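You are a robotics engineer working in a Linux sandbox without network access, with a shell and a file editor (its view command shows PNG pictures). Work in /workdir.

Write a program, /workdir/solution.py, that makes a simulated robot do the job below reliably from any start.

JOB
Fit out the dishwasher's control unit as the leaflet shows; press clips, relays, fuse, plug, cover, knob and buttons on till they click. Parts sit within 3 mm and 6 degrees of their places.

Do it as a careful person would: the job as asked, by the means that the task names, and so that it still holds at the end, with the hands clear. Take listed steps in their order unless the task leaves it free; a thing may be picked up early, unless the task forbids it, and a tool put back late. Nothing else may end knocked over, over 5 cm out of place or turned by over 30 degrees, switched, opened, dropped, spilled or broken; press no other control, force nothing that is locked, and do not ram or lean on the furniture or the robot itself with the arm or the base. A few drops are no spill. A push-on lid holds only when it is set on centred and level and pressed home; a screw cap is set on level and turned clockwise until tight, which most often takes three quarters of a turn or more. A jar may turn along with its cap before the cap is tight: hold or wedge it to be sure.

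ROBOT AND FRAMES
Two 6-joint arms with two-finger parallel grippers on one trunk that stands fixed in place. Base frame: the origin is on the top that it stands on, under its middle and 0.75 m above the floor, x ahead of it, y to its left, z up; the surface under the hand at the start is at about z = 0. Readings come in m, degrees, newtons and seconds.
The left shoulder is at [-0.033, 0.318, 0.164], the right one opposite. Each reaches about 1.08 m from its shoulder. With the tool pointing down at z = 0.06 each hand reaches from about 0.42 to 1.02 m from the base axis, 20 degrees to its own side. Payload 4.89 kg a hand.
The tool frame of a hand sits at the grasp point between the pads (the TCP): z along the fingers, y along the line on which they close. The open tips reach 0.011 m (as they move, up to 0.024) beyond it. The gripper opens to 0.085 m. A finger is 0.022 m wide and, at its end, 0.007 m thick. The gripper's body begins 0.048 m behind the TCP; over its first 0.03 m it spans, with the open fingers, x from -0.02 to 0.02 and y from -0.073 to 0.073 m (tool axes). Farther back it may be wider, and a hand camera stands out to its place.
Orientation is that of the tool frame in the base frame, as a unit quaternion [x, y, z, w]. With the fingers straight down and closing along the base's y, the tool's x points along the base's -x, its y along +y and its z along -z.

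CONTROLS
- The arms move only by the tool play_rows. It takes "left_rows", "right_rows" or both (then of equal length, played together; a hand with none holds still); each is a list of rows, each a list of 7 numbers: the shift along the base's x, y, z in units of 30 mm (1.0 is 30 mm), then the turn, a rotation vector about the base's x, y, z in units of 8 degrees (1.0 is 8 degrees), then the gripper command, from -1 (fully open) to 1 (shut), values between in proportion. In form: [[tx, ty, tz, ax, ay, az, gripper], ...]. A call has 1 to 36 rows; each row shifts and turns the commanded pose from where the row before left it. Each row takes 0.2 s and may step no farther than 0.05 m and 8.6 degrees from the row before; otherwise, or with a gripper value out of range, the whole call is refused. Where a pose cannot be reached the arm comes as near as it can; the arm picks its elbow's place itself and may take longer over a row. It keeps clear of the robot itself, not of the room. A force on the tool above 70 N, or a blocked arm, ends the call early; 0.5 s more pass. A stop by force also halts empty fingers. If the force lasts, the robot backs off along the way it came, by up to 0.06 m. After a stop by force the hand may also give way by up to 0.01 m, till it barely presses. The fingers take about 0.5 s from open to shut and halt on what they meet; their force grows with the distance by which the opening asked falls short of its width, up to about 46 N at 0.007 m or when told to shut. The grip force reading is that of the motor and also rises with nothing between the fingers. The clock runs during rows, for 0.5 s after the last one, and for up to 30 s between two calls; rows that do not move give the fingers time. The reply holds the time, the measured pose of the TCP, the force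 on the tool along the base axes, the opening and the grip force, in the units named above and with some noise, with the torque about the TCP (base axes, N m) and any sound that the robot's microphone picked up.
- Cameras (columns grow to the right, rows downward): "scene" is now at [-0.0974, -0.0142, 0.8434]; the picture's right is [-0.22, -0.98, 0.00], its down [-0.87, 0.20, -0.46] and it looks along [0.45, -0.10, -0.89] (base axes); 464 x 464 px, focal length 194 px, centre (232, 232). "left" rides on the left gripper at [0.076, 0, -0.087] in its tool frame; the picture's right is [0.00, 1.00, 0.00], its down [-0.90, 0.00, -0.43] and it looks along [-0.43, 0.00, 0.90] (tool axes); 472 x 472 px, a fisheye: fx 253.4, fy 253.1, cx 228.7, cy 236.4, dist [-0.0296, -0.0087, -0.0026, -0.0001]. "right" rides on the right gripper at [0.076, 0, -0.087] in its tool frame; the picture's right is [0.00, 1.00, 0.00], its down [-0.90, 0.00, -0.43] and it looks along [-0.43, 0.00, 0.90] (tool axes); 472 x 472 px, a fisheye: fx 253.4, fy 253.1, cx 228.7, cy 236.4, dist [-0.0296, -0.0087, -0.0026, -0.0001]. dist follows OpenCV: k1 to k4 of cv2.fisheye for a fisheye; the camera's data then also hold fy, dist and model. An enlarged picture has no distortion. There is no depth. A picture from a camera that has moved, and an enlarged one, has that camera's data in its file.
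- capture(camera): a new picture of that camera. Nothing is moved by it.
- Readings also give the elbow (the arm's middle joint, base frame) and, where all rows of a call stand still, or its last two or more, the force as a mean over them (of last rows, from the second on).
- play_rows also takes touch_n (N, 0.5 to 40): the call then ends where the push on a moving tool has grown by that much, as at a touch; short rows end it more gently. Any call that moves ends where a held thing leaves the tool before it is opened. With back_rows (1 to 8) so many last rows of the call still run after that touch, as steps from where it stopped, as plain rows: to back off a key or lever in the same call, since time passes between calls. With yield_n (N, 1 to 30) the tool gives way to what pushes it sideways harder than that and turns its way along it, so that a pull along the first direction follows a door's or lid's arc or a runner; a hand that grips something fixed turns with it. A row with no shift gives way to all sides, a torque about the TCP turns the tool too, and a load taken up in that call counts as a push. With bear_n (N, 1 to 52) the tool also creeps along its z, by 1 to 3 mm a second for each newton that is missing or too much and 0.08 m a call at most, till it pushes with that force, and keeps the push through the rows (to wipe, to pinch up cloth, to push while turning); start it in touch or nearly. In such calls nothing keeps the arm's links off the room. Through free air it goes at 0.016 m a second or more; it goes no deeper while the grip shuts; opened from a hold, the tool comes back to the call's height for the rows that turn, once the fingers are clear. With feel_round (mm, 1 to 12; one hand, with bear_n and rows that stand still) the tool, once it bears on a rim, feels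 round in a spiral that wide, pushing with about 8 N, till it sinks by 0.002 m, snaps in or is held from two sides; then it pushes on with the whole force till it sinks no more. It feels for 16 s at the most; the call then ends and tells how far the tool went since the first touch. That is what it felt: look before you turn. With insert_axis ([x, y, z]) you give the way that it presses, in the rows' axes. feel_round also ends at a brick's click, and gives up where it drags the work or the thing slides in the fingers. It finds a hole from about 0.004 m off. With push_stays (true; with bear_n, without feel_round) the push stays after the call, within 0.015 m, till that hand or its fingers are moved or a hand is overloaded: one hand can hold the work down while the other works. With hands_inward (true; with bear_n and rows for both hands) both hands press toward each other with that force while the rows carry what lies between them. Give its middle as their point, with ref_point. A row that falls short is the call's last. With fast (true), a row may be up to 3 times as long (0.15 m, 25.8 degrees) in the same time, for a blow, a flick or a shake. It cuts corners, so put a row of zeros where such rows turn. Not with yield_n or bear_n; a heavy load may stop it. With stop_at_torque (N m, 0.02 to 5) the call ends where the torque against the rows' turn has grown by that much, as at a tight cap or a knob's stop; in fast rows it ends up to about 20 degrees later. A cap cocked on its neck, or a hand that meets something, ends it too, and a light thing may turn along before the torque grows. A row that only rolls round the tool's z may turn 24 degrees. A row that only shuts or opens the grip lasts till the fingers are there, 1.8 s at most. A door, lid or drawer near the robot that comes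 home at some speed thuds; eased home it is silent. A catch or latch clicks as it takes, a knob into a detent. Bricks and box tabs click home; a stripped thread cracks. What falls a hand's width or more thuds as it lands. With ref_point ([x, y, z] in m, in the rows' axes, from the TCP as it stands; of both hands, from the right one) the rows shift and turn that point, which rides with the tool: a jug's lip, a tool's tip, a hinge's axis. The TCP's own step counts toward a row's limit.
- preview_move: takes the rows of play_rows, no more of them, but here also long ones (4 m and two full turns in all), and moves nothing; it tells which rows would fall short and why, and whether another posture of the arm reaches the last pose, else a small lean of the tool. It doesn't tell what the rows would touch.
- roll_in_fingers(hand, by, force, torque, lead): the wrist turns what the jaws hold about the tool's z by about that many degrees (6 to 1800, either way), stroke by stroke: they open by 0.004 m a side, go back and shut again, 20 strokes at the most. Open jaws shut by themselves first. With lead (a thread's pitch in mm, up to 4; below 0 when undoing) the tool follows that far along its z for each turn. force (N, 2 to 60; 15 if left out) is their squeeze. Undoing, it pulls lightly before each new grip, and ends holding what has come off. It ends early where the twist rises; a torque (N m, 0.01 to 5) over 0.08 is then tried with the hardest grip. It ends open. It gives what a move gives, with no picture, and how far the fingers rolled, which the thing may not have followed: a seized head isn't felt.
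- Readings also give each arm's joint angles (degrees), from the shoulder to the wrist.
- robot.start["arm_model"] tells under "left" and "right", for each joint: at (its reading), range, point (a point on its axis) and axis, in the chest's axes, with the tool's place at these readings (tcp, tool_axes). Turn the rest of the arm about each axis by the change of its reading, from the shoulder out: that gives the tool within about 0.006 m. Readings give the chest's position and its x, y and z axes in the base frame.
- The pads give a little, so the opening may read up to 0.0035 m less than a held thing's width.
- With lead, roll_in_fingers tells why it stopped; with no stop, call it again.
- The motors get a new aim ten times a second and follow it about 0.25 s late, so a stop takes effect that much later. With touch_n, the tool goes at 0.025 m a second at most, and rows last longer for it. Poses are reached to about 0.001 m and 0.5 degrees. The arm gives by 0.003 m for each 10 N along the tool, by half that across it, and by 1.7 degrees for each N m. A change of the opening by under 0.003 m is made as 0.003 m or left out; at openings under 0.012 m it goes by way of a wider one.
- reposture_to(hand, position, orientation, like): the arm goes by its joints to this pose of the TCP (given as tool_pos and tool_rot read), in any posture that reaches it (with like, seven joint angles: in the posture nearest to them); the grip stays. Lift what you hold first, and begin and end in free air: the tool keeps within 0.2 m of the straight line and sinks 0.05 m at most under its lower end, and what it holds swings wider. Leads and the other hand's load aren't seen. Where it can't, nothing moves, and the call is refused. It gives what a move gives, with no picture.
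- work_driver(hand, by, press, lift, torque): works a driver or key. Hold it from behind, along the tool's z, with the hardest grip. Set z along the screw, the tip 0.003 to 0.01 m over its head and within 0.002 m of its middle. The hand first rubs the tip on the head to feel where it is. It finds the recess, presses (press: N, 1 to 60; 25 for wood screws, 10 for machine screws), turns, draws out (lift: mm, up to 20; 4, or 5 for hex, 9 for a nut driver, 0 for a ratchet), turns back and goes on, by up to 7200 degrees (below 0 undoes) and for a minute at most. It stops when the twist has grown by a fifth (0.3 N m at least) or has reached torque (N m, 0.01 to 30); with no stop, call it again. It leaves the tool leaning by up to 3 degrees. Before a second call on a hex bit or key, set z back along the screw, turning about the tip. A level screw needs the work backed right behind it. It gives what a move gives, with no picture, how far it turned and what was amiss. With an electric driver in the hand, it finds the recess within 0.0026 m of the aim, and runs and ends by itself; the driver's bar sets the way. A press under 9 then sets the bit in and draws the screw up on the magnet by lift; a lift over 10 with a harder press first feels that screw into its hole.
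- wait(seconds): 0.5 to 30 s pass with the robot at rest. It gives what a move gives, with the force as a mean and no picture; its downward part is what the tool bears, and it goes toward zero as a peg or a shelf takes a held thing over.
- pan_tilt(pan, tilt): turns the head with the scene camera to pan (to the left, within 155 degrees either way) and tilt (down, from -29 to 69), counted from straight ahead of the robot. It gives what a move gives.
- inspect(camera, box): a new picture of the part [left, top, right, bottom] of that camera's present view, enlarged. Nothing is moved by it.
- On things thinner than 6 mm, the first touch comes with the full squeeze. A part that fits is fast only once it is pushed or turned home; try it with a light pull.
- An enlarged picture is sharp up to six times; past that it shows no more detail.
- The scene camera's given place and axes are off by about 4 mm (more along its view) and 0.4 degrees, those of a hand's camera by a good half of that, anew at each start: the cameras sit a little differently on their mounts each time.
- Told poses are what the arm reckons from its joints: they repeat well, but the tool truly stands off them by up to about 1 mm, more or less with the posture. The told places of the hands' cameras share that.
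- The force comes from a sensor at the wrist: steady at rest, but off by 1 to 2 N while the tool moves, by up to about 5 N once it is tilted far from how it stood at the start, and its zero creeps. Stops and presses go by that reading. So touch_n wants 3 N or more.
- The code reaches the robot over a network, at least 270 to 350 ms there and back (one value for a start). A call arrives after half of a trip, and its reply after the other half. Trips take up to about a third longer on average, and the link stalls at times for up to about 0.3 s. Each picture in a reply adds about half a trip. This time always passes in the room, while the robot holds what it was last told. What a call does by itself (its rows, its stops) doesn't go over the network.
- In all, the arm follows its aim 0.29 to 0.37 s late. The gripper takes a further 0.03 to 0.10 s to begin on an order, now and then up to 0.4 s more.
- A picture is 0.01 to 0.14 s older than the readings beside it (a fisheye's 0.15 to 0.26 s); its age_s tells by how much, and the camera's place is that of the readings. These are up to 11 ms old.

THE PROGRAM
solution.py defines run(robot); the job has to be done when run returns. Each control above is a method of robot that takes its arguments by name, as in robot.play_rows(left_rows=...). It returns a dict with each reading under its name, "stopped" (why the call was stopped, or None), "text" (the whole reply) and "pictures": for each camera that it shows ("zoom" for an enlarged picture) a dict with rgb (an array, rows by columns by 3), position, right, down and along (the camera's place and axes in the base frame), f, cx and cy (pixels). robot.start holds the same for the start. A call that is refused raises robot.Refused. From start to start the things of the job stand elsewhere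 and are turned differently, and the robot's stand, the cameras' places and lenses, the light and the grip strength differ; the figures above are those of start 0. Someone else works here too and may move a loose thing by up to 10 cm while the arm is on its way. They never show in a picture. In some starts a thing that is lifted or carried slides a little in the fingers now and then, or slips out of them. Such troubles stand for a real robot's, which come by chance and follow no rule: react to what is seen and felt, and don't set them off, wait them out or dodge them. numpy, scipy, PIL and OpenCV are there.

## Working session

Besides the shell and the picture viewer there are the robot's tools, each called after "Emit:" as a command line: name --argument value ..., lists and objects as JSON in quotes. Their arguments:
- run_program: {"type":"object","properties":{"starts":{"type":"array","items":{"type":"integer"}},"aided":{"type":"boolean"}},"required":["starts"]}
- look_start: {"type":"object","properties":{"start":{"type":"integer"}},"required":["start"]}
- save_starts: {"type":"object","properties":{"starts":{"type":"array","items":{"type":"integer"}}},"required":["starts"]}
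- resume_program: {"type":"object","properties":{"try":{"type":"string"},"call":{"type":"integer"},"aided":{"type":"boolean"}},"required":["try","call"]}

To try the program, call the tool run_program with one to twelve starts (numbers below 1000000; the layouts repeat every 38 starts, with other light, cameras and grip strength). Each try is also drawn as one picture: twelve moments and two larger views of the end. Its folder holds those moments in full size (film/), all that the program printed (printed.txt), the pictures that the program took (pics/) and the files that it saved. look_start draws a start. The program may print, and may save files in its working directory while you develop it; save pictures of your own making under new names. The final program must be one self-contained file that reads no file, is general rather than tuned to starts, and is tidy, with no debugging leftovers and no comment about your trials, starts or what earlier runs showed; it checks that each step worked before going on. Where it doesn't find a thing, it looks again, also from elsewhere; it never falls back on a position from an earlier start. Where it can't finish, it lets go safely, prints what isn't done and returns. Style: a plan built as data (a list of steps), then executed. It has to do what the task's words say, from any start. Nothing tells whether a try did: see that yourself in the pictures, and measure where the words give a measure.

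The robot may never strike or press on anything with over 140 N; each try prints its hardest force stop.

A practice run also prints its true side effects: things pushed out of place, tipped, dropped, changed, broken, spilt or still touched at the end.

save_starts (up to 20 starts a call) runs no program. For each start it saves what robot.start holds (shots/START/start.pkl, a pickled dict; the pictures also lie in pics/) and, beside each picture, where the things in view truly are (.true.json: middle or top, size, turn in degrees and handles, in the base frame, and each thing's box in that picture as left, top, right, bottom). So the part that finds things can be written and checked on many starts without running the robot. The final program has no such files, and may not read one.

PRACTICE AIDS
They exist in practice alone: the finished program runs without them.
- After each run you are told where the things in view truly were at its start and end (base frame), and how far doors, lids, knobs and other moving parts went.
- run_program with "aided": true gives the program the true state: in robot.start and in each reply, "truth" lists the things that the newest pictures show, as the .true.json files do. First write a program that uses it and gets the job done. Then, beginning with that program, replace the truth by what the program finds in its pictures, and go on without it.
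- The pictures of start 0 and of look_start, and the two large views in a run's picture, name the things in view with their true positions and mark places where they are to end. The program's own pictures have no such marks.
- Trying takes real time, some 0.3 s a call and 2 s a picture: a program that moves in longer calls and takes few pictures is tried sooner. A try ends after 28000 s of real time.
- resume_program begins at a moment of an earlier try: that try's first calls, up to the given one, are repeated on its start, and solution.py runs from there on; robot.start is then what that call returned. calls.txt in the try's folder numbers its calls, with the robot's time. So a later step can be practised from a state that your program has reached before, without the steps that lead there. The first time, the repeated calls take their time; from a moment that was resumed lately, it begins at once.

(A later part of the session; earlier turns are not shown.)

```bash
cd /workdir && cat src/g_scene.py src/h_hand.py src/i_finder.py
```

```text
# ------------------------------------------------------------------- scene

FAR = 0.04  # wider gaps than this are not told apart


class Thing:
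    """A thing and where it is: on the table, in a hand, or fitted to another thing."""

    def __init__(self, name, shape, frame=None, carrier=None):
        self.name, self.shape = name, shape
        self.carrier, self.local = carrier, frame
        self.examined, self.guesses = False, []

    @property
    def frame(self):
        return self.local if self.carrier is None else self.carrier.frame @ self.local

    @property
    def middle(self):
        return apply(self.frame, self.shape.middle)

    @property
    def held(self):
        return self.carrier.held if isinstance(self.carrier, Thing) else self.carrier is not None

    @property
    def root(self):
        return self.carrier.root if isinstance(self.carrier, Thing) else self

    def ride_on(self, carrier):
        """From now on the thing moves with this hand or thing, or with none."""
        frame, self.carrier = self.frame, carrier
        self.local = frame if carrier is None else inv(carrier.frame) @ frame

    def seen_at(self, frame):
        """Takes a new pose; what the thing is fitted to goes along."""
        if isinstance(self.carrier, Thing):
            self.carrier.seen_at(frame @ inv(self.local))
        else:
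            self.local = frame if self.carrier is None else inv(self.carrier.frame) @ frame


def room_for(shape, frame, obstacles):
    """How far a shape at this pose is from the obstacles, at least."""
    points, middle, least = apply(frame, shape.probes), apply(frame, shape.middle), FAR
    for thing in obstacles:
        if np.linalg.norm(thing.middle - middle) < thing.shape.radius + shape.radius + least:
            there = thing.frame
            least = thing.shape.distance(apply(inv(there), points), least)
            least = shape.distance(apply(inv(frame) @ there, thing.shape.probes), least)
    return least


def hull_of(things):
    return Hull.joined([thing.shape.hull.placed(thing.frame) for thing in things])


def lattice(xs, ys, step):
    """Rows (x, y, 0) that cover the ranges, and how many there are along x and along y."""
    x, y = np.meshgrid(np.arange(*xs, step), np.arange(*ys, step), indexing='ij')
    return np.c_[x.ravel(), y.ravel(), np.zeros(x.size)], x.shape


class Scene:
    """The things on the table, as far as they are known."""

    def __init__(self, shapes):
        self.things = {name: Thing(name, shape) for name, shape in shapes.items()}
        self.board = self.things['board']
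        self.table = Thing('table', Shape([Solid(rect(2000, 2000), -50, 0, plain=True)], 8), np.eye(4))
        self.fixtures = []
        beyond_ends = [Solid(rect(300, 500, side * 535, 50), 0, 65, plain=True) for side in (-1, 1)]
        self.clutter = Thing('clutter', Shape(beyond_ends, 8), np.eye(4), self.board)

    def __getitem__(self, name):
        return self.things[name]

    def add_arm_foot(self, point):
        self.fixtures.append(Thing('arm', Shape([Solid(circle(190), 0, 230, plain=True)], 8), shift(*point[:2])))

    def standing(self, but=()):
        """All that is known to stand on the table."""
        known = [thing for thing in self.things.values() if thing.local is not None and not thing.held]
        return [thing for thing in known + self.fixtures if thing not in but]

    def obstacles(self, but=(), wary=True):
        """What a hand can run into; if wary, also whatever may lie beyond the board's ends."""
        wary = wary and self.board.local is not None
        return self.standing(but) + [self.table] + ([self.clutter] if wary else [])

    def free_spots(self, but, count=14):
        """Points on the board or the table with most level room about them."""
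        step = 5 * MM
        points, size = lattice((-0.385, 0.385), (-0.21, 0.17), step)
        points = apply(self.board.frame, points)
        kept = Thing('place', self['housing'].shape, HOUSING_ON_BOARD, self.board)
        points[:, 2] = hull_of(self.standing(but) + [kept]).heights(points)
        taken = np.float32(points[:, 2] > self.board.frame[2, 3] + 10 * MM).reshape(size)
        on_board = (points[:, 2] > 4 * MM).reshape(size)

        def away_from(mask):
            return cv2.distanceTransform(np.pad(np.uint8(mask == 0), 1), cv2.DIST_L2, 5)[1:-1, 1:-1] * step

        room = np.minimum(away_from(taken), 2 * np.where(on_board, away_from(~on_board), away_from(on_board))).ravel()
        spots = []
        for i in np.argsort(-room):
            if len(spots) < count and room[i] > 0.03 and all(np.linalg.norm(points[i] - s) > 0.04 for s in spots):
                spots.append(points[i])
        return spots


# ------------------------------------------------------------------- hands

HOVER = 0.05
LEEWAY = 0.022  # kept free about a hand and its load on their way
WRIST_RADIUS = 0.07


class Hand(Arm):
    """An arm that knows the scene: it finds its way, takes pictures, grips and lets go."""

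    def __init__(self, robot, side, scene):
        super().__init__(robot, side)
        self.scene, self.camera = scene, Camera()
        self.partner, self.load, self.taken_at, self.width, self.weight = None, None, None, 0.0, 0.0
        self.foot = self.chain.points[0] * [1, 1, 0]
        self.rest = shift(0.40, self.foot[1] * 1.45, 0.32) @ DOWN
        scene.add_arm_foot(self.foot)

    @property
    def frame(self):
        return self.tool

    def reluctance(self, point):
        """Lower for the hand that is better placed to work at a point."""
        resting = apart(self.tool, self.rest)[0] < 0.01
        return np.linalg.norm(point - self.foot) + (0.12 if resting else 0)

    def room(self, tool, opening, obstacles):
        """How far the hand is from the obstacles at this pose; negative if it cannot be there."""
        joints = self.chain.solve(tool, margin=0)
        if joints is None:
            return -1.0
        wrist, reach = self.chain.forward(joints)[1][3:5], WRIST_RADIUS + FAR
        clear = min(thing.shape.distance(apply(inv(thing.frame), wrist), reach)
                    for thing in obstacles if thing not in self.scene.fixtures)
        return min(clear - WRIST_RADIUS, room_for(hand_shape(opening), tool, obstacles))

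    def room_on_way(self, tool, obstacles=None):
        """The room about the hand as it is now, with its load."""
        obstacles = obstacles or self.scene.obstacles()
        if self.load is None:
            return self.room(tool, max(self.opening, self.gap), obstacles)
        return min(self.room(tool, self.gap, obstacles), room_for(self.load.shape, tool @ self.load.local, obstacles))

    def routes(self, goal):
        """Clear ways to a pose: up, across and down, the lowest first."""
        obstacles = self.scene.obstacles()

        def clear(poses, room):
            return all(self.room_on_way(step, obstacles) > room for step in poses)

        first, last = (min(LEEWAY, self.room_on_way(end, obstacles)) - 2 * MM for end in (self.tool, goal))
        for height in min(self.tool[2, 3], goal[2, 3]) + np.array([0, 0.03, 0.06, 0.1, 0.15, 0.22, 0.3]):
            start, end = (shift(z=max(0.0, height - frame[2, 3])) @ frame for frame in (self.tool, goal))
            up, down = straight(self.tool, start), straight(end, goal)
            for outward in (0.0, 0.1):
                across = self.sweep(start, end)
                if across:
                    bow = np.sin(np.linspace(0, np.pi, len(across) + 1)[1:]) * min(outward, 0.008 * len(across))
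                    across = [shift(x=x) @ step for x, step in zip(bow, across)]
                    if clear(across[:-1], LEEWAY) and clear(up, first) and clear(down, last):
                        yield up + across + down

    def make_way(self):
        """Sends the other hand to its rest."""
        other = self.partner
        if apart(other.tool, other.rest)[0] > 0.01:
            other.go(other.rest)

    def travel(self, goal):
        self.make_way()
        self.go(goal)

    def go(self, goal):
        way = next((way for way in itertools.islice(self.routes(goal), 6) if self.reaches(way)), None)
        if way is None:
            raise NoWay(f'the {self.side} hand finds no way')
        self.move(way + [goal] * 2)

    def move(self, poses, **options):
        """Moves through poses where nothing should be met."""
        stopped = self.play(poses, **options)
        self.check_load()
        if stopped:
            raise Trouble(f'the {self.side} hand was stopped: {stopped}')

    def slide(self, goal):
        self.move(straight(self.tool, goal, 0.02) + [goal] * 2)

    def rise(self):
        self.slide(shift(z=HOVER) @ self.tool)

    def lower(self, goal, beyond=0.0, force=5.0, way=-Z):
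        """Lines up with a pose and comes down to it slowly, till a touch; returns how far short of it it is."""
        left = (goal[:3, 3] - self.tool[:3, 3]) @ way
        lined_up, end = pose(-way * min(0.03, left * 0.7)) @ goal, pose(way * beyond) @ goal
        self.play(straight(self.tool, lined_up, 4 * MM, 2) + straight(lined_up, end, 4 * MM), touch_n=float(force))
        self.check_load()
        return (goal[:3, 3] - self.tool[:3, 3]) @ way

    def bear(self, force, goal, way, **options):
        """Pushes lightly along the fingers; returns how far short of a pose the hand then is."""
        self.play([self.tool] * 4, bear_n=force, **options)
        self.check_load()
        return (goal[:3, 3] - self.tool[:3, 3]) @ way

    def press(self):
        """Presses along the fingers, harder and harder, till it clicks; returns whether it did."""
        for force in (12, 24, 36, 50):
            if not self.clicked:
                self.move([self.tool] * 4, bear_n=force)
        return self.clicked

    def check_load(self):
        if self.load is not None and self.gap < 0.5 * self.width:
            lost, self.load = self.load, None
            lost.ride_on(None)
            lost.examined = False
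            raise Trouble(f'the {lost.name} slipped out')

    def take(self, thing, grip):
        """Shuts the fingers on a thing, which they centre between them, and lifts it."""
        unloaded = self.force
        self.set_opening(0.0)
        if not -4.5 * MM < self.gap - grip.width < 2.5 * MM:
            self.set_opening(max(self.gap, grip.width) + 8 * MM)
            raise Trouble(f'the fingers did not get hold of the {thing.name}')
        off = apply(inv(self.tool) @ thing.frame, grip.pose[:3, 3])
        thing.carrier, thing.local = self, shift(off[0], 0, off[2]) @ inv(grip.pose)
        self.load, self.taken_at, self.width = thing, self.tool, grip.width
        self.rise()
        self.weight = max(0.0, unloaded[2] - self.force[2])

    def let_go(self, opening):
        self.load.ride_on(None)
        self.load.examined, self.load = False, None
        self.set_opening(opening)
        self.rise()

    def view(self, point, radius, of_load=False):
        """A picture of the ball about a point."""
        hulls = [hand_shape(max(self.gap, 0)).hull.placed(self.tool)]
        if self.load is not None and not of_load:
            hulls.append(hull_of(thing for thing in self.scene.things.values() if thing.root is self.load))
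        return View(self.picture(point, radius), self.camera, Hull.joined(hulls))


# ----------------------------------------------------------------- finding

OUTLOOKS = [  # where the hands stand to look over the table: at first, and when they look again
    {'right': [(0.38, -0.42), (0.38, -0.20)], 'left': [(0.38, 0.25), (0.38, 0.03)]},
    {'right': [(0.48, -0.53), (0.48, -0.31), (0.48, -0.09)], 'left': [(0.48, 0.35), (0.48, 0.13)]},
    {'right': [(0.32, -0.55), (0.32, -0.30), (0.32, -0.09)], 'left': [(0.32, 0.37), (0.32, 0.13)]},
]
FURNITURE = {  # ranges of x, y and heading for what stands flat on the table
    'board': ((0.2, 0.44), (-0.3, 0.15), (-110, -69, 2.5)),
    'leaflet': ((0.48, 0.8), (-0.4, 0.2), (-114, -65, 3)),
}
ANYWHERE = ((0.06, 0.6), (-0.66, 0.5), (0, 360, 10))
SIGHTS = np.array([[0.014, 0.055, 0.172], [-0.051, -0.055, 0.172], [-0.051, 0.055, 0.172], [0.014, -0.055, 0.172]])


def aimed(rot, sight, point):
    """The tool's pose with this turn, from whose camera a point lies along a sight in the tool's axes."""
    return pose(point - rot[:3, :3] @ (CAMERA_ON_TOOL[:3, 3] + sight), rot[:3, :3])


class Finder:
    """Finds the things with the hands' cameras, and keeps the scene up to date."""

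    def __init__(self, scene, hands):
        self.scene, self.hands, self.latest = scene, hands, []

    def past_others(self, views, thing):
        others = hull_of(self.scene.standing(but=[thing]))
        return [view.past(others) for view in views]

    def begin(self):
        """Looks over the table, and learns on the way how each camera sits and sees."""
        views = self.overview(OUTLOOKS[0])
        for hand in self.hands:
            hand.camera.balance([view for view in views if view.camera is hand.camera])
        self.find_large(views)
        for hand in sorted(self.hands, key=lambda hand: hand.reluctance(self.scene.board.middle), reverse=True):
            self.calibrate(hand)
        self.find_large(views)
        self.find_small(views)

    def survey(self, outlooks):
        views = self.overview(outlooks)
        self.find_large(views)
        self.find_small(views)

    def overview(self, outlooks):
        views = []
        for hand in self.hands:
            for x, y in outlooks[hand.side]:
                try:
                    hand.travel(shift(x, y, 0.32) @ DOWN)
                except NoWay:
                    continue
                views += [hand.view(np.array([x + ahead, y, 0]), 0.15) for ahead in (-0.18, 0.02)]
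        return views

    def find_large(self, views):
        """Finds the large things that lie open to view."""
        large = [thing for thing in self.scene.things.values() if not thing.shape.tumbles and not thing.held]
        covered = [thing.carrier for thing in large] + [self.scene['card']] * (self.scene['cover'].carrier is not None)
        found = []
        for thing in (thing for thing in reversed(large) if thing not in covered):
            shape, flat = thing.shape, thing.name in FURNITURE
            xs, ys, headings = FURNITURE.get(thing.name, ANYWHERE)
            height = 0.0 if flat else 9 * MM if thing.carrier is None else thing.frame[2, 3]
            middles = lattice(xs, ys, 0.012)[0] + Z * (height + shape.middle[2])
            frames = spread(shape, [turn('z', angle) for angle in np.arange(*headings)], middles)
            frames = search(shape, frames, views, (8, 5, 3), rise=0.0 if flat else 0.6, keep=10)
            screen = hull_of(found)
            fits = [refine(shape, frame, [view.past(screen) for view in views], (5, 4, 3, 2), (0, 0, flat, flat, flat, 0))
                    for frame in [*frames[:2], *([thing.frame] if thing.local is not None else [])]]
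            frame, agree = max(fits, key=lambda fit: fit[1])
            if agree > 0.3:
                thing.seen_at(frame)
                thing.examined = False
                found.append(thing)

    def find_small(self, views):
        """Gives each loose small part its likeliest place, and other guesses to try."""
        loose = [thing for thing in self.scene.things.values() if thing.shape.tumbles and thing.carrier is None]
        others = self.scene.standing(but=loose)
        ground = lattice(*ANYWHERE[:2], 4 * MM)[0]
        ground[:, 2] = hull_of(others).heights(ground)
        for shape in dict.fromkeys(thing.shape for thing in loose):
            twins = [thing for thing in loose if thing.shape is shape]
            guesses = self.spots(shape, ground[ground[:, 2] < 0.065], views, others)
            for thing, frame in itertools.zip_longest(twins, guesses[:len(twins)]):
                thing.local, thing.guesses, thing.examined = frame, guesses[len(twins):len(twins) + 2], False

    def spots(self, shape, ground, views, others):
        """Poses, well apart, at which the views show something like the shape; the best first."""
        masks = [apply(thing.frame, np.vstack([solid.lower, solid.upper]))
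                 for thing in others if thing is not self.scene.board for solid in thing.shape.solids
                 if not solid.flat and (solid.colour not in ('black', 'green') or solid.colour == shape.colour)]
        middles, coloured = ground + Z * shape.size.min() / 2, np.zeros(len(ground))
        for view in views:
            evidence, local = Evidence(view, 3, masks), apply(inv(view.pose), middles)
            cells = evidence.cells(*(local[:, :2] / np.maximum(local[:, 2:], 0.01)).T)
            coloured = np.maximum(coloured, evidence.maps[..., list(COLOURS).index(shape.colour)][cells])
        middles = middles[coloured > 0.35]
        if not len(middles):
            return []
        turns = resting_turns(shape, 45) if len(middles) < 5000 else [np.eye(4)]
        frames, found = search(shape, spread(shape, turns, middles), views, (3, 2), masks, keep=32), []
        for frame in frames:
            if all(np.linalg.norm(apply(frame, shape.middle) - apply(f, shape.middle)) > shape.radius for f in found):
                found.append(frame)
        return found

    def calibrate(self, hand):
        """Fits the camera's mount to views of the nearer of card and cover from several slants."""
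        known = [self.scene[name] for name in ('card', 'cover') if self.scene[name].local is not None]
        thing, views = min(known, key=lambda thing: np.linalg.norm(thing.middle - hand.foot)), []
        slants = [turn('x', 25), turn('x', -25), turn('y', 22), turn('y', -15), turn('z', 70), turn('z', -70)]
        for slant, aside in zip(slants, itertools.cycle((0.04, -0.04))):
            for distance in (0.21, 0.27):
                try:
                    hand.travel(aimed(slant @ DOWN, np.array([-0.06, aside, distance]), thing.middle))
                except NoWay:
                    continue
                views.append(hand.view(thing.middle, thing.shape.radius * 0.9))
                break
        views, mount = self.past_others(views, thing), hand.camera.mount_error
        frame, agree = refine(thing.shape, thing.frame, views, (6, 5, 4, 3, 2, 1.5, 1, 0.8, 0.6), calibrate=True)
        if agree > 0.4:
            thing.seen_at(frame)
        else:
            hand.camera.mount_error = mount

    def views_of(self, thing):
        """Close views of a thing, one after the other, each from a new side."""
        point, seen = thing.middle, []
        radius, scale = (0.036, 1.0) if thing.shape.tumbles else (thing.shape.radius * 0.88, 1.5)
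        screen = hull_of(self.scene.standing(but=[thing]) if thing.shape.tumbles else [])
        for hand in sorted(self.hands, key=lambda hand: hand.reluctance(point)):
            for farther, angle, sight in itertools.product((1, 1.4), (0, 45, -45, 90, -90, 135, -135), SIGHTS):
                tool = aimed(turn('z', angle) @ DOWN, sight * scale * farther, point)
                eye = (tool @ CAMERA_ON_TOOL)[:3, 3]
                if (any(unit(eye - point) @ other > np.cos(np.radians(30)) for other in seen)
                        or screen.hides(point[None] + Z * radius / 3, eye)[0] or hand.room_on_way(tool) < 0.015):
                    continue
                try:
                    hand.travel(tool)
                except NoWay:
                    continue
                seen.append(unit(eye - point))
                yield hand.view(point, radius)

    def examine(self, thing):
        """Looks at a thing closely; returns whether it is there, and its pose is then exact."""
        more, shape = self.views_of(thing), thing.shape
        views = self.latest = self.past_others(list(itertools.islice(more, 2)), thing)
        if len(views) < 2:
            return False
        if shape.tumbles:
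            frame, quality, lead = identify(shape, thing.middle, views)
            while 0.35 < quality and (quality < 0.6 or lead < 0.1) and len(views) < 4 and (view := next(more, None)):
                views += self.past_others([view], thing)
                frame, quality, lead = identify(shape, thing.middle, views)
        else:
            frame, quality = refine(shape, thing.frame, views, (6, 4, 3, 2, 1.2, 0.8, 0.6))
        thing.examined = quality > 0.5 and room_for(shape, frame, [self.scene.board, self.scene.table]) > -4 * MM
        if not thing.examined:
            return False
        thing.seen_at(frame)
        for twin in self.scene.standing(but=[thing]):
            if twin.shape is shape and twin.carrier is None and np.linalg.norm(twin.middle - thing.middle) < 0.012:
                twin.local = None
        return True

    def locate(self, thing):
        """Makes sure where a thing is: looks for it again, and from elsewhere, if it is not where it was."""
        for outlooks in OUTLOOKS + [None]:
            if thing.local is not None and (thing.examined or self.examine(thing)):
                return
            while thing.guesses:
                thing.local = thing.guesses.pop(0)
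                if self.examine(thing):
                    return
            if thing.shape.tumbles:
                thing.local = None
            if outlooks:
                self.survey(outlooks)
        raise Trouble(f'the {thing.name} is nowhere to be seen')

    def confirm(self, thing, view):
        """Corrects a thing's pose by one more view; raises Trouble if it has been moved."""
        firm = 0.1 if thing.shape.tumbles else 0.01
        frame, agree = refine(thing.shape, thing.frame, self.past_others([view], thing), (3, 2, 1.2, 0.8, 0.6),
                              stiff=(0, 0, firm, firm, firm, 0))
        if agree < 0.45:
            thing.examined = False
            raise Trouble(f'the {thing.name} is not where it was')
        thing.seen_at(frame)

    def glimpse(self, thing):
        """Takes a thing's pose from the latest close views, if they show it about where it should be."""
        frame, agree = refine(thing.shape, thing.frame, self.past_others(self.latest, thing), (2.5, 2, 1.2, 0.8, 0.6))
        if agree > 0.5 and thing.shape.alike(frame, thing.frame, 2 * MM, 5):
            thing.seen_at(frame)
            thing.examined = True
```

```bash
cd /workdir && cat src/j_planner.py src/k_job.py
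```

```text
# ---------------------------------------------------------------- planning

RELEASE = 5 * MM  # how far the fingers open to leave a fitted part
FINGER_HALF_WIDTH = 0.011
HANDLES = {  # where the finger tips go on a large part, and its width there along y, in mm
    'housing': [((x, y, 10), 6) for x in (0, -20, 20) for y in (62, -62)],
    'card': [((-6, -5, 11), 14)],
    'cover': [((0, 5, 40), 28)],
}


class Grip:
    """How a hand holds a thing: the tool's pose in the thing's frame."""

    def __init__(self, tips, closing, back, width, cost):
        self.tips = pose(tips, np.array([np.cross(back, closing), closing, -back]).T)
        self.pose = self.tips @ shift(z=-tip_reach(width))
        self.width, self.cost = width, cost


class Move(NamedTuple):
    """A hand takes a thing with a grip, opened so far beforehand, and brings it to the target."""
    hand: Hand
    thing: Thing
    grip: Grip
    opening: float
    target: np.ndarray


def top_grips(thing):
    """The grips from straight above a thing that stands upright."""
    shape = thing.shape
    if not shape.tumbles:
        return [Grip(np.array(tips) * MM, Y * side, Z, width * MM, abs(tips[0]) / 100)
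                for tips, width in HANDLES[thing.name] for side in (1, -1)]
    if shape.is_round:
        return [Grip(Z * (shape.size[2] - depth * MM), turn('z', angle)[:3, 1], Z, shape.size[0], (11 - depth) / 10)
                for depth in (11, 8) for angle in range(0, 360, 30)]
    return [Grip(Z * (shape.size[2] - depth * MM), axis * side, Z, axis @ shape.size, (14 - depth) / 10 + cost)
            for depth in (14, 9) for axis, cost in ((Y, 0), (X, 0.2)) for side in (1, -1)]


def slanted_grip(shape, closing, back, ups, lifted, cost):
    """A grip as deep as the table allows in two stances of a small part; None if that holds too little."""
    width = shape.size[0] if shape.is_round else np.abs(closing) @ shape.size
    tips, across = shape.core.mean(0) - back * 5 * MM, np.cross(back, closing)
    for up, spare in list(zip(ups, (2 * MM + lifted, 2 * MM))) * 2:
        lowest = tips @ up - FINGER_HALF_WIDTH * abs(across @ up) - (width / 2 + 0.012) * abs(closing @ up)
        tips = tips + up * max(0.0, (shape.corners @ up).min() + spare - lowest)
    core = shape.core - tips
    held = np.mean((np.abs(core @ across) < FINGER_HALF_WIDTH) & (core @ back > 0.5 * MM))
    return Grip(tips, closing, back, width, cost + 2 * max(0.0, 0.6 - held)) if held > 0.25 else None


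def tipping_grips(shape, frame, upright):
    """Pairs of a grip and the direction in the part that is up once it is set down, upright or on its side."""
    up, found = frame[2, :3], []
    if not shape.is_round:
        closings = [X, Y]
    elif abs(up[2]) < 0.9:
        closings = [unit(np.cross(up, Z))]
    else:
        closings = [turn('z', angle)[:3, 0] for angle in range(0, 180, 30)]
    for closing in (closing for closing in closings if abs(closing @ up) < 0.65):
        aside = np.cross(Z, closing)
        for new_up, slant in itertools.product([Z] if upright else [aside, -aside], range(-70, 71, 5)):
            back = Rotation.from_rotvec(closing * slant, degrees=True).apply(new_up)
            first = lean(frame[:3, :3] @ back)
            whole = np.degrees(np.arccos(np.clip(up @ new_up, -1, 1)))
            if first <= 45 and first + abs(slant) < whole + 25 and (abs(slant) >= 45 or slant % 15 == 0):
                cost = (first / 45) ** 2 + (slant / 70) ** 4
                grips = [slanted_grip(shape, closing * side, back, (up, new_up), lifted, cost + lifted * 60)
                         for side in (1, -1) for lifted in (0, 3 * MM, 6 * MM)]
                found += [(grip, new_up) for grip in grips if grip]
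    return sorted(found, key=lambda pair: pair[0].cost)


def set_down(shape, up, spot, angle):
    """The pose of a part that rests on a spot with a direction of its own pointing up."""
    rot = turn('z', angle)[:3, :3] @ Rotation.align_vectors([Z], [up])[0].as_matrix()
    return pose(spot - (rot @ shape.middle) * [1, 1, 0] - Z * (shape.corners @ up).min(), rot)


class Planner:
    """Chooses hands, grips and places for which there is room."""

    def __init__(self, scene, hands):
        self.scene, self.hands = scene, hands

    def ease(self, hand, thing, tool, opening, wary=False):
        """The room for a hand that comes down to a pose; it may come much closer to the board and the table."""
        floor = [self.scene.board, self.scene.table]
        others = [other for other in self.scene.obstacles(floor, wary) if other.root is not thing and other not in floor]
        least = 4 * room_for(hand_shape(opening), tool, floor)
        for height in (0, 0.012, 0.03, HOVER):
            if least > 0:
                least = min(least, hand.room(shift(z=height) @ tool, opening, others))
        return least

    def opening(self, hand, thing, frame, grip, need):
        """How wide the hand can open to take a thing with so much room to spare; None if not enough."""
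        for extra in (14 * MM, 7 * MM):
            if self.ease(hand, thing, frame @ grip.pose, grip.width + extra) > need:
                return grip.width + extra
        return None

    @staticmethod
    def can_do(hand, *tools):
        """Whether the robot itself says that the hand gets down to these poses, one after the other."""
        way = []
        hand.make_way()
        for low in tools:
            high = shift(z=0.1) @ low
            across = hand.sweep(way[-1] if way else hand.tool, high)
            if across is None:
                return False
            way += across[::-3][::-1] + [low, high]
        return hand.reaches(way)

    def direct(self, thing, targets):
        """A move that brings an upright thing to one of the targets, pairs of a pose and a cost; or None."""
        if lean(thing.frame[:3, 2]) > 35:
            return None
        options = sorted(((hand.reluctance(thing.middle) * 3 + grip.cost + cost + apart(thing.frame, target)[1] / 400,
                           hand, grip, target)
                          for hand in self.hands for grip in top_grips(thing) for target, cost in targets),
                         key=lambda option: option[0])
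        opening = functools.cache(lambda hand, grip, need: self.opening(hand, thing, thing.frame, grip, need))
        eases, refusals = {}, 0
        for need, (_, hand, grip, target) in itertools.product((2.5 * MM, 1.0 * MM), options):
            if opening(hand, grip, need) is None:
                continue
            tool = target @ grip.pose
            key = (hand, grip.width, np.rint(tool * 1000).astype(int).tobytes())
            if key not in eases:
                eases[key] = self.ease(hand, thing, tool, grip.width + RELEASE)
            if eases[key] > need:
                if self.can_do(hand, thing.frame @ grip.pose, tool):
                    return Move(hand, thing, grip, opening(hand, grip, need), target)
                eases[key], refusals = -1, refusals + 1
                if refusals > 25:
                    break
        return None

    def poke(self, thing):
        """A hand, and the pose at which its shut fingers touch the middle of a thing's top."""
        top = thing.frame @ shift(z=thing.shape.corners[:, 2].max()) @ DOWN @ shift(z=-tip_reach(0))
        for hand in sorted(self.hands, key=lambda hand: hand.reluctance(thing.middle)):
            tools = sorted((top @ turn('z', angle) for angle in range(0, 360, 30)), key=lambda t: apart(t, hand.tool)[1])
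            for need, tool in itertools.product((5 * MM, MM), tools):
                if self.ease(hand, thing, shift(z=-2 * MM) @ tool, 0) > need and self.can_do(hand, tool):
                    return hand, tool
        raise Trouble(f'no hand can press on the {thing.name}')

    def staging(self, thing):
        """A move that sets a small part down on a free spot: upright, or else so that it can be tipped next."""
        spots, refusals = self.scene.free_spots(but=[thing]), 0
        hands = sorted(self.hands, key=lambda hand: hand.reluctance(thing.middle))
        for upright, need, hand in itertools.product((True, False), (4 * MM, 1.5 * MM), hands):
            for grip, up in tipping_grips(thing.shape, thing.frame, upright):
                if room_for(hand_shape(grip.width), set_down(thing.shape, up, Z * 0, 0) @ grip.pose, [self.scene.table]) < MM:
                    continue
                opening = self.opening(hand, thing, thing.frame, grip, need)
                for target in itertools.islice(self.places(hand, thing, grip, up, spots), 3 if opening else 0):
                    if self.can_do(hand, thing.frame @ grip.pose, target @ grip.pose):
                        return Move(hand, thing, grip, opening, target)
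                    refusals += 1
                if refusals > 40:
                    return None
        return None

    def places(self, hand, thing, grip, up, spots):
        """The poses on free spots at which the hand can set a part down, the nearest and least turned first."""
        targets = [(0.02 * rank + np.linalg.norm(spot - hand.foot), set_down(thing.shape, up, spot, angle))
                   for rank, spot in enumerate(spots) for angle in range(0, 360, 30)]
        for _, target in sorted(targets, key=lambda pair: pair[0] + apart(thing.frame, pair[1])[1] / 1000):
            if self.ease(hand, thing, target @ grip.pose, grip.width + 14 * MM, wary=True) < 5 * MM:
                continue
            following = tipping_grips(thing.shape, target, True)[:12] if up[2] < 0.9 else None
            if following is None or any(self.opening(hand, thing, target, grip, 5 * MM) for grip, _ in following):
                yield target


# --------------------------------------------------------------------- job

def all_shapes():
    blue, clip = Block((28, 17, 28), (22, 10), 'blue'), Cap(15, 14, 'white')
    return {'board': board_shape(), 'leaflet': leaflet_shape(), 'housing': housing_shape(), 'card': card_shape(),
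            'cover': cover_shape(), 'first clip': clip, 'second clip': clip,
            'first blue relay': blue, 'second blue relay': blue,
            'orange relay': Block((28, 21, 31), (18, 14), 'orange'), 'fuse': Block((24, 13, 25), (19, 7), 'yellow'),
            'plug': Block((16, 20, 24), (10, 14), 'purple'), 'knob': Cap(32, 20, 'grey'),
            'green button': Cap(18, 15, 'green'), 'red button': Cap(18, 15, 'red')}


class Step(NamedTuple):
    """An action of the Fitter brings a part to its seat on a base, which guides it over the last stretch."""
    action: str
    part: str
    base: str
    seat: np.ndarray
    guided: float = 0.0


def seat_at(x, y, z):
    return shift(x * MM, y * MM, z * MM)


PLAN = [
    Step('place', 'housing', 'board', HOUSING_ON_BOARD),
    Step('lay_in', 'card', 'housing', CARD_IN_HOUSING, 13 * MM),
    Step('click_on', 'first clip', 'card', seat_at(*PINS[0], 2.6), 10.4 * MM),
    Step('click_on', 'second clip', 'card', seat_at(*PINS[2], 2.6), 10.4 * MM),
    *[Step('click_on', name, 'card', seat_at(*socket[0], 3.6), 6 * MM) for name, socket in SOCKETS.items()],
    Step('click_on', 'cover', 'housing', COVER_ON_HOUSING, 6 * MM),
    *[Step('click_on', name, 'cover', seat_at(x + 17, y, 39), 9.6 * MM) for name, (x, y) in SHAFTS.items()],
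]
ATTEMPTS = 8


class Fitter:
    """Carries out the steps; each action returns whether its step is done."""

    def __init__(self, robot):
        self.scene = Scene(all_shapes())
        self.hands = right, left = [Hand(robot, side, self.scene) for side in ('right', 'left')]
        right.partner, left.partner = left, right
        self.finder, self.planner = Finder(self.scene, self.hands), Planner(self.scene, self.hands)

    def carry_out(self, step):
        for _ in range(ATTEMPTS):
            try:
                if getattr(self, step.action)(step):
                    return True
            except Trouble as trouble:
                print(f'{step.part}: {trouble}')
                self.recover()
        return False

    def place(self, step):
        """Sets the housing level on the board, near its place, with room about it."""
        housing = self.scene[step.part]
        self.finder.locate(housing)
        place = self.scene[step.base].frame @ step.seat
        distance, angle = apart(housing.frame, place)
        if distance < 0.035 and angle < 4 and lean(housing.frame[:3, 2]) < 1.2:
            return True
        others = self.scene.standing(but=[housing, self.scene.board])
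        for part in others:
            if part.shape.tumbles and room_for(housing.shape, place, [part]) < 0.022:
                self.stage(part)
        targets = [place @ shift(x, y) for x in (0, 0.01, 0.02, -0.015) for y in (0, -0.012)]
        rooms = [room_for(housing.shape, target, others) for target in targets]
        move = self.planner.direct(housing, [(target, 100 * max(0, 0.03 - room) + 20 * apart(target, place)[0])
                                             for target, room in zip(targets, rooms) if room > 5 * MM])
        if move is None:
            raise Trouble('no hand can move the housing')
        self.pick(move)
        self.put_down(move)
        return False

    def lay_in(self, step):
        self.look_at(step)
        if not self.sits(step):
            self.insert(step)
        return self.check(step)

    def click_on(self, step):
        self.look_at(step)
        clicked = not self.sits(step, proud=4.5 * MM) and self.insert(step)
        if not clicked:
            self.look_at(step)
            if self.sits(step, proud=4.5 * MM):
                self.press_on(self.scene[step.part])
        return self.check(step)

    def top_of_unit(self):
        """The large part of the unit that lies open to view."""
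        housing = self.scene['housing']
        return next(self.scene[name] for name in ('cover', 'card', 'housing') if self.scene[name].root is housing)

    def look_at(self, step):
        part = self.scene[step.part]
        while not (self.top_of_unit().examined and part.examined):
            self.finder.locate(self.top_of_unit())
            self.finder.locate(part)

    def sits(self, step, proud=1.5 * MM):
        """Whether a part was last seen at its seat, or at most so much above it."""
        part = self.scene[step.part]
        seat = self.scene[step.base].frame @ step.seat
        above = np.clip((inv(seat) @ part.frame)[2, 3], 0, proud)
        print('   offset', np.round((inv(seat) @ part.frame)[:3, 3] * 1000, 1))
        if part.shape.tumbles:
            return part.shape.alike(part.frame, seat @ shift(z=above), 2.2 * MM, 5)
        offset = inv(seat) @ part.frame  # a large part is level at this height only where it fits
        return (abs(offset[2, 3] - above) < 1.5 * MM and lean(offset[:3, 2]) < 1 + proud / (3 * MM)
                and part.shape.alike(part.frame, seat, 0.015, 8))

    def check(self, step):
        """Looks whether a part sits; from then on it belongs to the unit."""
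        part, top = self.scene[step.part], self.top_of_unit()
        if part.shape.tumbles and not part.examined:
            top.examined = False
            self.finder.locate(top)
            self.finder.glimpse(part)
        self.finder.locate(part)
        if not self.sits(step):
            top.examined = part.examined = False
            return False
        seen, base = part.frame, self.scene[step.base]
        part.carrier, part.local = base, step.seat
        if not part.shape.tumbles:
            part.seen_at(seen)
        return True

    def stage(self, part):
        """Sets a small part down on a free spot, upright if it can."""
        self.finder.locate(part)
        self.look_around(part)
        move = self.planner.staging(part)
        if move is None:
            raise Trouble(f'no hand can take the {part.name}')
        self.pick(move)
        self.put_down(move)

    def look_around(self, part):
        """Looks closely at the loose small parts next to a part."""
        for other in self.scene.standing(but=[part]):
            near = other.shape.tumbles and np.linalg.norm(other.middle - part.middle) < 0.055
            if near and other.carrier is None and not other.examined and not self.finder.examine(other):
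                other.local = None

    def fetch(self, step):
        """Takes a part, after setting it upright if need be, so that it can go to its seat."""
        part = self.scene[step.part]
        keyed = not part.shape.tumbles
        turns = [0] if keyed else range(0, 360, 30 if part.shape.is_round else 180)
        for _ in range(6):
            self.look_at(step)
            self.look_around(part)
            seat = self.scene[step.base].frame @ step.seat
            move = self.planner.direct(part, [(seat @ turn('z', angle) @ shift(z=short * MM), short / 4)
                                              for angle in turns for short in ((0, 4) if part.shape.is_round else (0,))])
            if move is not None:
                self.pick(move)
                return move
            if keyed:
                break
            self.stage(part)
        raise Trouble(f'no hand can bring the {part.name} to its seat')

    def pick(self, move):
        hand, thing = move.hand, move.thing
        hand.opening = move.opening
        hand.travel(shift(z=HOVER) @ thing.frame @ move.grip.pose)
        self.finder.confirm(thing, hand.view(*self.in_sight(hand, thing)))
        thing.examined = False
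        if hand.lower(thing.frame @ move.grip.pose) > 2.5 * MM:
            raise Trouble(f'the fingers met something on their way to the {thing.name}')
        hand.take(thing, move.grip)

    @staticmethod
    def in_sight(hand, thing):
        """The ball about as much of a thing as the camera sees from close by."""
        if thing.shape.tumbles:
            return thing.middle, thing.shape.radius + 0.015
        return thing.middle + hand.tool[:3, 0] * 0.05, 0.085

    def bring_over(self, hand, target):
        """Carries the load over a target, sees whether it has slid in the fingers and allows for that."""
        load = hand.load
        hand.travel(shift(z=HOVER) @ target @ inv(load.local))
        view = hand.view(*self.in_sight(hand, load), of_load=True)
        frame, agree = refine(load.shape, load.frame, [view], (4, 3, 2, 1.2, 0.8, 0.6),
                              stiff=(0.02, 0.03, 0.01, 0.03, 0, 0.03), axes=hand.tool[:3, :3])
        print('   grip', np.round(between(load.frame, frame)[0] @ hand.tool[:3, :3] * 1000, 1),
              np.round(between(load.frame, frame)[1] @ hand.tool[:3, :3], 1), round(agree, 2))
        if agree > 0.45 and not load.shape.alike(frame, load.frame, 1.2 * MM, 2 if load.shape.tumbles else 0.7):
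            load.seen_at(frame)

    def put_down(self, move):
        hand = move.hand
        self.bring_over(hand, move.target)
        if hand.lower(move.target @ inv(move.thing.local), beyond=4 * MM, force=4 + hand.weight) > 8 * MM:
            self.finder.survey(OUTLOOKS[0])
            raise Trouble('something is in the way')
        hand.let_go(move.grip.width + 14 * MM)

    def insert(self, step):
        """Fetches a part and sets it into its seat; returns whether it has clicked."""
        move = self.fetch(step)
        hand, part, top = move.hand, move.thing, self.top_of_unit()
        offset = inv(self.scene[step.base].frame @ step.seat) @ move.target
        self.bring_over(hand, move.target)
        if part.shape.tumbles:
            self.finder.confirm(top, hand.view(move.target[:3, 3], 0.06))
        elif step.action == 'lay_in':
            self.finder.confirm(top, hand.view(top.middle + hand.tool[:3, 0] * 0.07, 0.08))
        seat = self.scene[step.base].frame @ step.seat @ pose(rot=offset[:3, :3])
        goal, down, hand.clicked = seat @ inv(part.local), -seat[:3, 2], False
        short = hand.lower(goal, beyond=2 * MM, force=5 + hand.weight, way=down)
        if MM < short < step.guided + 3 * MM:
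            short = hand.bear(10, goal, down)
        if abs(short - step.guided) < 1.5 * MM and step.action == 'click_on':
            short = hand.bear(10, goal, down, feel_round=4)
        if short > step.guided - 1.5 * MM:
            top.examined = False
            raise Trouble(f'the {part.name} does not find its way into its seat')
        if step.action == 'click_on' and offset[2, 3] < MM:
            hand.press()
        print('   depth', round((hand.tool[2, 3] - goal[2, 3]) * 1000, 1))
        hand.let_go(move.grip.width + RELEASE)
        part.local = seat
        return hand.clicked

    def press_on(self, part):
        """Presses a part home with the tips of the shut fingers."""
        hand, tool = self.planner.poke(part)
        hand.opening, hand.clicked, part.examined = 0.0, False, False
        hand.travel(shift(z=HOVER) @ tool)
        if abs(hand.lower(tool, beyond=5 * MM, way=tool[:3, 2])) < 4 * MM:
            hand.press()
        hand.rise()

    def recover(self):
        """Lifts the hands clear, and puts what they hold back where it was taken."""
        for hand in self.hands:
            if hand.room_on_way(hand.tool) < 0.01:
                hand.play(straight(hand.tool, shift(z=HOVER) @ hand.tool, 0.01))
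            if hand.load is not None:
                try:
                    hand.travel(shift(z=HOVER) @ hand.taken_at)
                    hand.lower(hand.taken_at, beyond=3 * MM, force=4 + hand.weight)
                    hand.let_go(hand.width + 8 * MM)
                except Trouble as trouble:
                    print(trouble)


def run(robot):
    fitter = Fitter(robot)
    fitter.finder.begin()
    for number, step in enumerate(PLAN):
        if not fitter.carry_out(step):
            print('not done:', ', '.join(step.part for step in PLAN[number:]))
            break
    else:
        print('the control unit is fitted out')
    for hand in fitter.hands:
        hand.make_way()
```

```bash
cd /workdir && cat dev/harness.py dev/ed.py dev/tr.sh dev/show.py dev/fake.py build.py; ls runs dev
```

```text
"""dev only: logging proxy, truth comparison, checkpoints"""
import sys,pickle,time,os
sys.path.insert(0,'/workdir/dev')
import core
from core import *
np.set_printoptions(suppress=True,linewidth=200,precision=2)
class Proxy:
    def __init__(s,robot):
        s._r=robot; s.start=robot.start; s.Refused=robot.Refused; s.n=0; s.f=open('trace.txt','w',buffering=1); s.truth={}; s.last=robot.start; s._tr(robot.start)
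    def _tr(s,r):
        if isinstance(r,dict) and r.get('truth'): s.truth=r['truth']
    def __getattr__(s,name):
        fn=getattr(s._r,name)
        def call(**k):
            s.n+=1
            try: r=fn(**k)
            except s.Refused as e:
                s.f.write(f'{s.n} {name} REFUSED {e}\n'); raise
            s._tr(r)
            if name=='preview_move':
                if 'every row is in reach' not in r: s.f.write(f"{s.n} preview {list(k)[0][0]} {r['text'][:230]!r}\n")
            elif name=='inspect': s.f.write(f"{s.n} inspect {k}\n")
            else:
                d='left' if 'left_rows' in k or k.get('hand')=='left' else 'right'
                o={a:b for a,b in k.items() if 'rows' not in a}
                new={a:b for a,b in r.items() if a not in s.start and 'joints allow' not in a and 'mean force' not in a and a not in('pictures','truth')}
                s.f.write(f"{s.n} t{r['clock']} {d[0]} n{len(k.get(d+'_rows',[]))} {o or ''} p{np.round(np.array(r[d+'_tool_pos'])*1000,1).tolist()} f{r[d+'_force']} g{r[d+'_finger_gap']*1000:.1f} {r['stopped'] or ''} {new or ''}\n")
                s.last=r
            return r
        return call
def say(px,*a):
    m=' '.join(str(x) for x in a); print(f'[{px.n}]',m); px.f.write('# '+m+'\n')
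KEY={'housing':'housing','card':'card','cover':'cover','board':'board','leaflet':'leaflet','first clip':'clip','second clip':'clip','first blue relay':'blue relay','second blue relay':'blue relay'}
def err(px,t,frame=None):
    f=t.frame if frame is None else frame; m=apply(f,t.shape.middle)
    c=[x for x in px.truth or [] if KEY.get(t.name,t.name) in x['name'] and 'centre' in x]
    if not c: return ''
    x=min(c,key=lambda x:np.linalg.norm(m-x['centre']))
    return 'err%s lean%.0f/%s yaw%.0f/%s'%(np.round((m-x['centre'])*1000,1).tolist(),lean(f[:3,2]),x.get('tilt'),heading(f[:3,0]),x.get('yaw'))
def save(F,name):
    st={'things':{n:(getattr(t.carrier,'name',getattr(t.carrier,'side',None)),t.local,t.examined) for n,t in F.scene.things.items()},
        'hands':[(h.camera.__dict__,h.chain,{k:v for k,v in h.lens.items()},h.opening) for h in F.hands]}
    pickle.dump(st,open(name,'wb'))
def restore(px,name,k=0):
    st=pickle.load(open(name,'rb')); s0=pickle.load(open(f'/workdir/shots/{k}/start.pkl','rb'))
    px.start=dict(px.start,arm_model=s0['arm_model'],pictures=s0['pictures'])
    F=Fitter(px)
    for h,(c,ch,lens,op) in zip(F.hands,st['hands']): h.camera.__dict__.update(c); h.chain=ch; h.lens=lens; h.opening=op
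    for n,(c,l,e) in st['things'].items():
        t=F.scene[n]; t.carrier=F.scene[c] if c else None; t.local=l; t.examined=e
    return F
def instrument(px):
    def wrap(cls,name,after):
        fn=getattr(cls,name)
        def w(*a,**k):
            t=time.process_time(); r=fn(*a,**k); after(r,time.process_time()-t,*a,**k); return r
        setattr(cls,name,w)
    last={}
    def r_after(r,dt,shape,*a,**k): last['ag']=r[1]
    def i_after(r,dt,*a,**k): last['id']=r[1:]
    wrap(core,'refine',r_after); wrap(core,'identify',i_after)
    cnt=[0]; vl=open('views.pkl','wb',buffering=0)
    def v_after(r,dt,h,*a,**k):
        r.idx=cnt[0]; cnt[0]+=1; r.truth=px.truth; r.tool=h.tool
    wrap(Hand,'view',v_after)
    def note(kind,name,prior,views,res):
        pickle.dump(dict(kind=kind,name=name,prior=prior,n=px.n,res=res,truth=px.truth,views=[(v.idx,dict(v.camera.__dict__),v.hand.planes,v.screen.planes,v.tool) for v in views]),vl)
    rf,idf=core.refine,core.identify; depth=[0]
    def nm(shape): return [k for k,s in px.shapes.items() if s is shape][0]
    def refine2(shape,frame,views,*a,**k):
        r=rf(shape,frame,views,*a,**k)
        if not depth[0] and len(views)<7: note('refine',nm(shape),frame,views,r)
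        return r
    def identify2(shape,m,views):
        depth[0]+=1; r=idf(shape,m,views); depth[0]-=1; note('identify',nm(shape),m,views,r); return r
    core.refine,core.identify=refine2,identify2
    def keep(r,dt): px.shapes=r
    wrap(core,'all_shapes',keep)
    wrap(Finder,'examine',lambda r,dt,s,t:say(px,'examine',t.name,len(s.latest) if r else 'FAILED',np.round(last['id'] if t.shape.tumbles else last['ag'],2),err(px,t)))
    wrap(Finder,'confirm',lambda r,dt,s,t,v,*a,**k:say(px,'  confirm',t.name,round(last['ag'],2),err(px,t)))
    wrap(Finder,'glimpse',lambda r,dt,s,t:say(px,'  glimpse',t.name,t.examined,round(last['ag'],2),err(px,t)))
    wrap(Hand,'lower',lambda r,dt,s,*a,**k:say(px,'  short %.1f'%(r*1e3)))
    wrap(Hand,'bear',lambda r,dt,s,*a,**k:say(px,'  borne %.1f'%(r*1e3),k or '',s.clicked))
    wrap(Hand,'press',lambda r,dt,s,*a,**k:say(px,'  pressed',r,s.force))
    wrap(Finder,'calibrate',lambda r,dt,s,h:say(px,'calib',h.side,round(last['ag'],2),h.camera.mount_error[:3,3]*1000,between(np.eye(4),h.camera.mount_error)[1]))
    def mv(r,dt,s,t,*a):
        if r is None: say(px,'  no move',t.name,'%.1fs'%dt) if dt>.05 else None; return
        say(px,'  move',r.hand.side[0],t.name,'w%.0f o%.0f lean %.0f>%.0f up%.0f to'%(r.grip.width*1e3,r.opening*1e3,lean(-(t.frame@r.grip.pose)[:3,2]),lean(-(r.target@r.grip.pose)[:3,2]),lean(r.target[:3,2])),(r.target[:3,3]*1000).round(),'%.1fs'%dt)
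    wrap(Planner,'direct',mv); wrap(Planner,'staging',mv)

def main(robot,state=None,first=0,last=99):
    px=Proxy(robot); instrument(px)
    if state: F=restore(px,state)
    else:
        F=Fitter(px); F.finder.begin(); save(F,'s0.pkl'); say(px,'SAVED s0')
    for i,st in list(enumerate(PLAN))[first:last]:
        ok=F.carry_out(st); save(F,f's{i+1}.pkl'); say(px,'STEP',st.part,ok,f'saved s{i+1}')
        if not ok: break
    for h in F.hands: h.make_way()
    return F
def sub(f,a,b,n=1):
    f='/workdir/'+f; s=open(f).read(); assert a in s,(f,a); open(f,'w').write(s.replace(a,b,n))
#!/bin/bash
# tr.sh run from to : compact trace
grep -v ' inspect ' /workdir/runs/$1*/trace.txt | sed -e 's/stopped in row \([0-9]*\) ([a-z]* hand): the force on the tool changed by as much as was asked.*got/TOUCH r\1/' -e "s/{'stopp.*//" | awk -v a=${2:-0} -v b=${3:-99999} '{if($1+0>0)n=$1+0; if(n>=a&&n<=b)print}' | cut -c1-${4:-230}
import sys,pickle,json,glob,time; sys.path.insert(0,'/workdir/dev')
from core import *
from PIL import Image
np.set_printoptions(suppress=True,linewidth=200,precision=2)
def rundir(r):
    return glob.glob(f'/workdir/runs/{r}*')[0] if not r.startswith('/') else r
def zooms(r): return sorted(glob.glob(rundir(r)+'/pics/*_zoom.png'),key=lambda f:int(f.split('/')[-1].split('_')[0]))
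def load_pic(f):
    d=json.load(open(f[:-4]+'.json')); d['rgb']=np.array(Image.open(f).convert('RGB')); return d
def draw(view,items,scale=1.5):
    im=cv2.resize(np.uint8(view.rgb),None,fx=scale,fy=scale,interpolation=cv2.INTER_CUBIC)
    for shape,frame in items:
        m=match_edges(shape,frame,view,.6*MM)
        if m is None: continue
        px=view.project(apply(frame,m[0])); e=np.abs(((px-m[1])*m[2]).sum(1))/MM
        for p,s,d in zip(px,m[3],e):
            c=(0,255,0) if s>.5 and d<.45 else (255,255,0) if d<.45 and s>0 else (255,0,0)
            cv2.circle(im,tuple(np.int32(((p+.5)*scale-.5)*16)),14,c,-1,cv2.LINE_AA,4)
    return im
def sheet(ims,cols,out='/workdir/v/a.png'):
    h=max(i.shape[0] for i in ims); w=max(i.shape[1] for i in ims)
    M=np.zeros((h*((len(ims)+cols-1)//cols),w*cols,3),np.uint8)
    for k,i in enumerate(ims): M[k//cols*h:k//cols*h+i.shape[0],k%cols*w:k%cols*w+i.shape[1]]=i
    cv2.imwrite(out,M[...,::-1])
def records(r):
    out=[]; f=open(rundir(r)+'/views.pkl','rb')
    while True:
        try: out.append(pickle.load(f))
        except EOFError: return out
SH=all_shapes()
def views(r,rec,first=0):
    z=zooms(r); out=[]
    for idx,c,hand,screen,tool in rec['views']:
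        cam=Camera(); cam.__dict__.update(c); v=View(load_pic(z[idx+first]),cam,Hull(hand)); v.screen=Hull(screen); v.tool=tool; out.append(v)
    return out
from harness import *
class Fake:
    class Refused(Exception): pass
    def __init__(s,k=0): s.start=pickle.load(open(f'/workdir/shots/{k}/start.pkl','rb')); s.n=0
    def preview_move(s,**k): return {'every row is in reach':1}
Hand.make_way=lambda s:None
import glob,sys
src=''.join(open(f).read() for f in sorted(glob.glob('/workdir/src/*.py')))
open('/workdir/dev/core.py','w').write(src)
if len(sys.argv)>1 and sys.argv[1]=='final': open('/workdir/solution.py','w').write(src)
dev:
M0.npy
__pycache__
arm0.py
ba0.py
ba1.py
ba2.py
basic.py
cal0_left.npy
cal0_right.npy
calL.npy
calR.npy
chk1.py
colstat.py
core.py
d_card.py
d_housing.py
d_rest.py
d_small.py
dims.py
ed.py
fake.py
harness.py
orth.py
scan.py
show.py
t_big.py
t_id.py
t_small.py
tr.sh
vis0.py

runs:
003_start0
004_start0
005_start0
006_start0
007_start0
008_start1
009_start1
009_start13
009_start16
009_start22
009_start26
009_start35
009_start4
009_start7
010_start0
011_start0
012_start0
013_start0
014_start0
```

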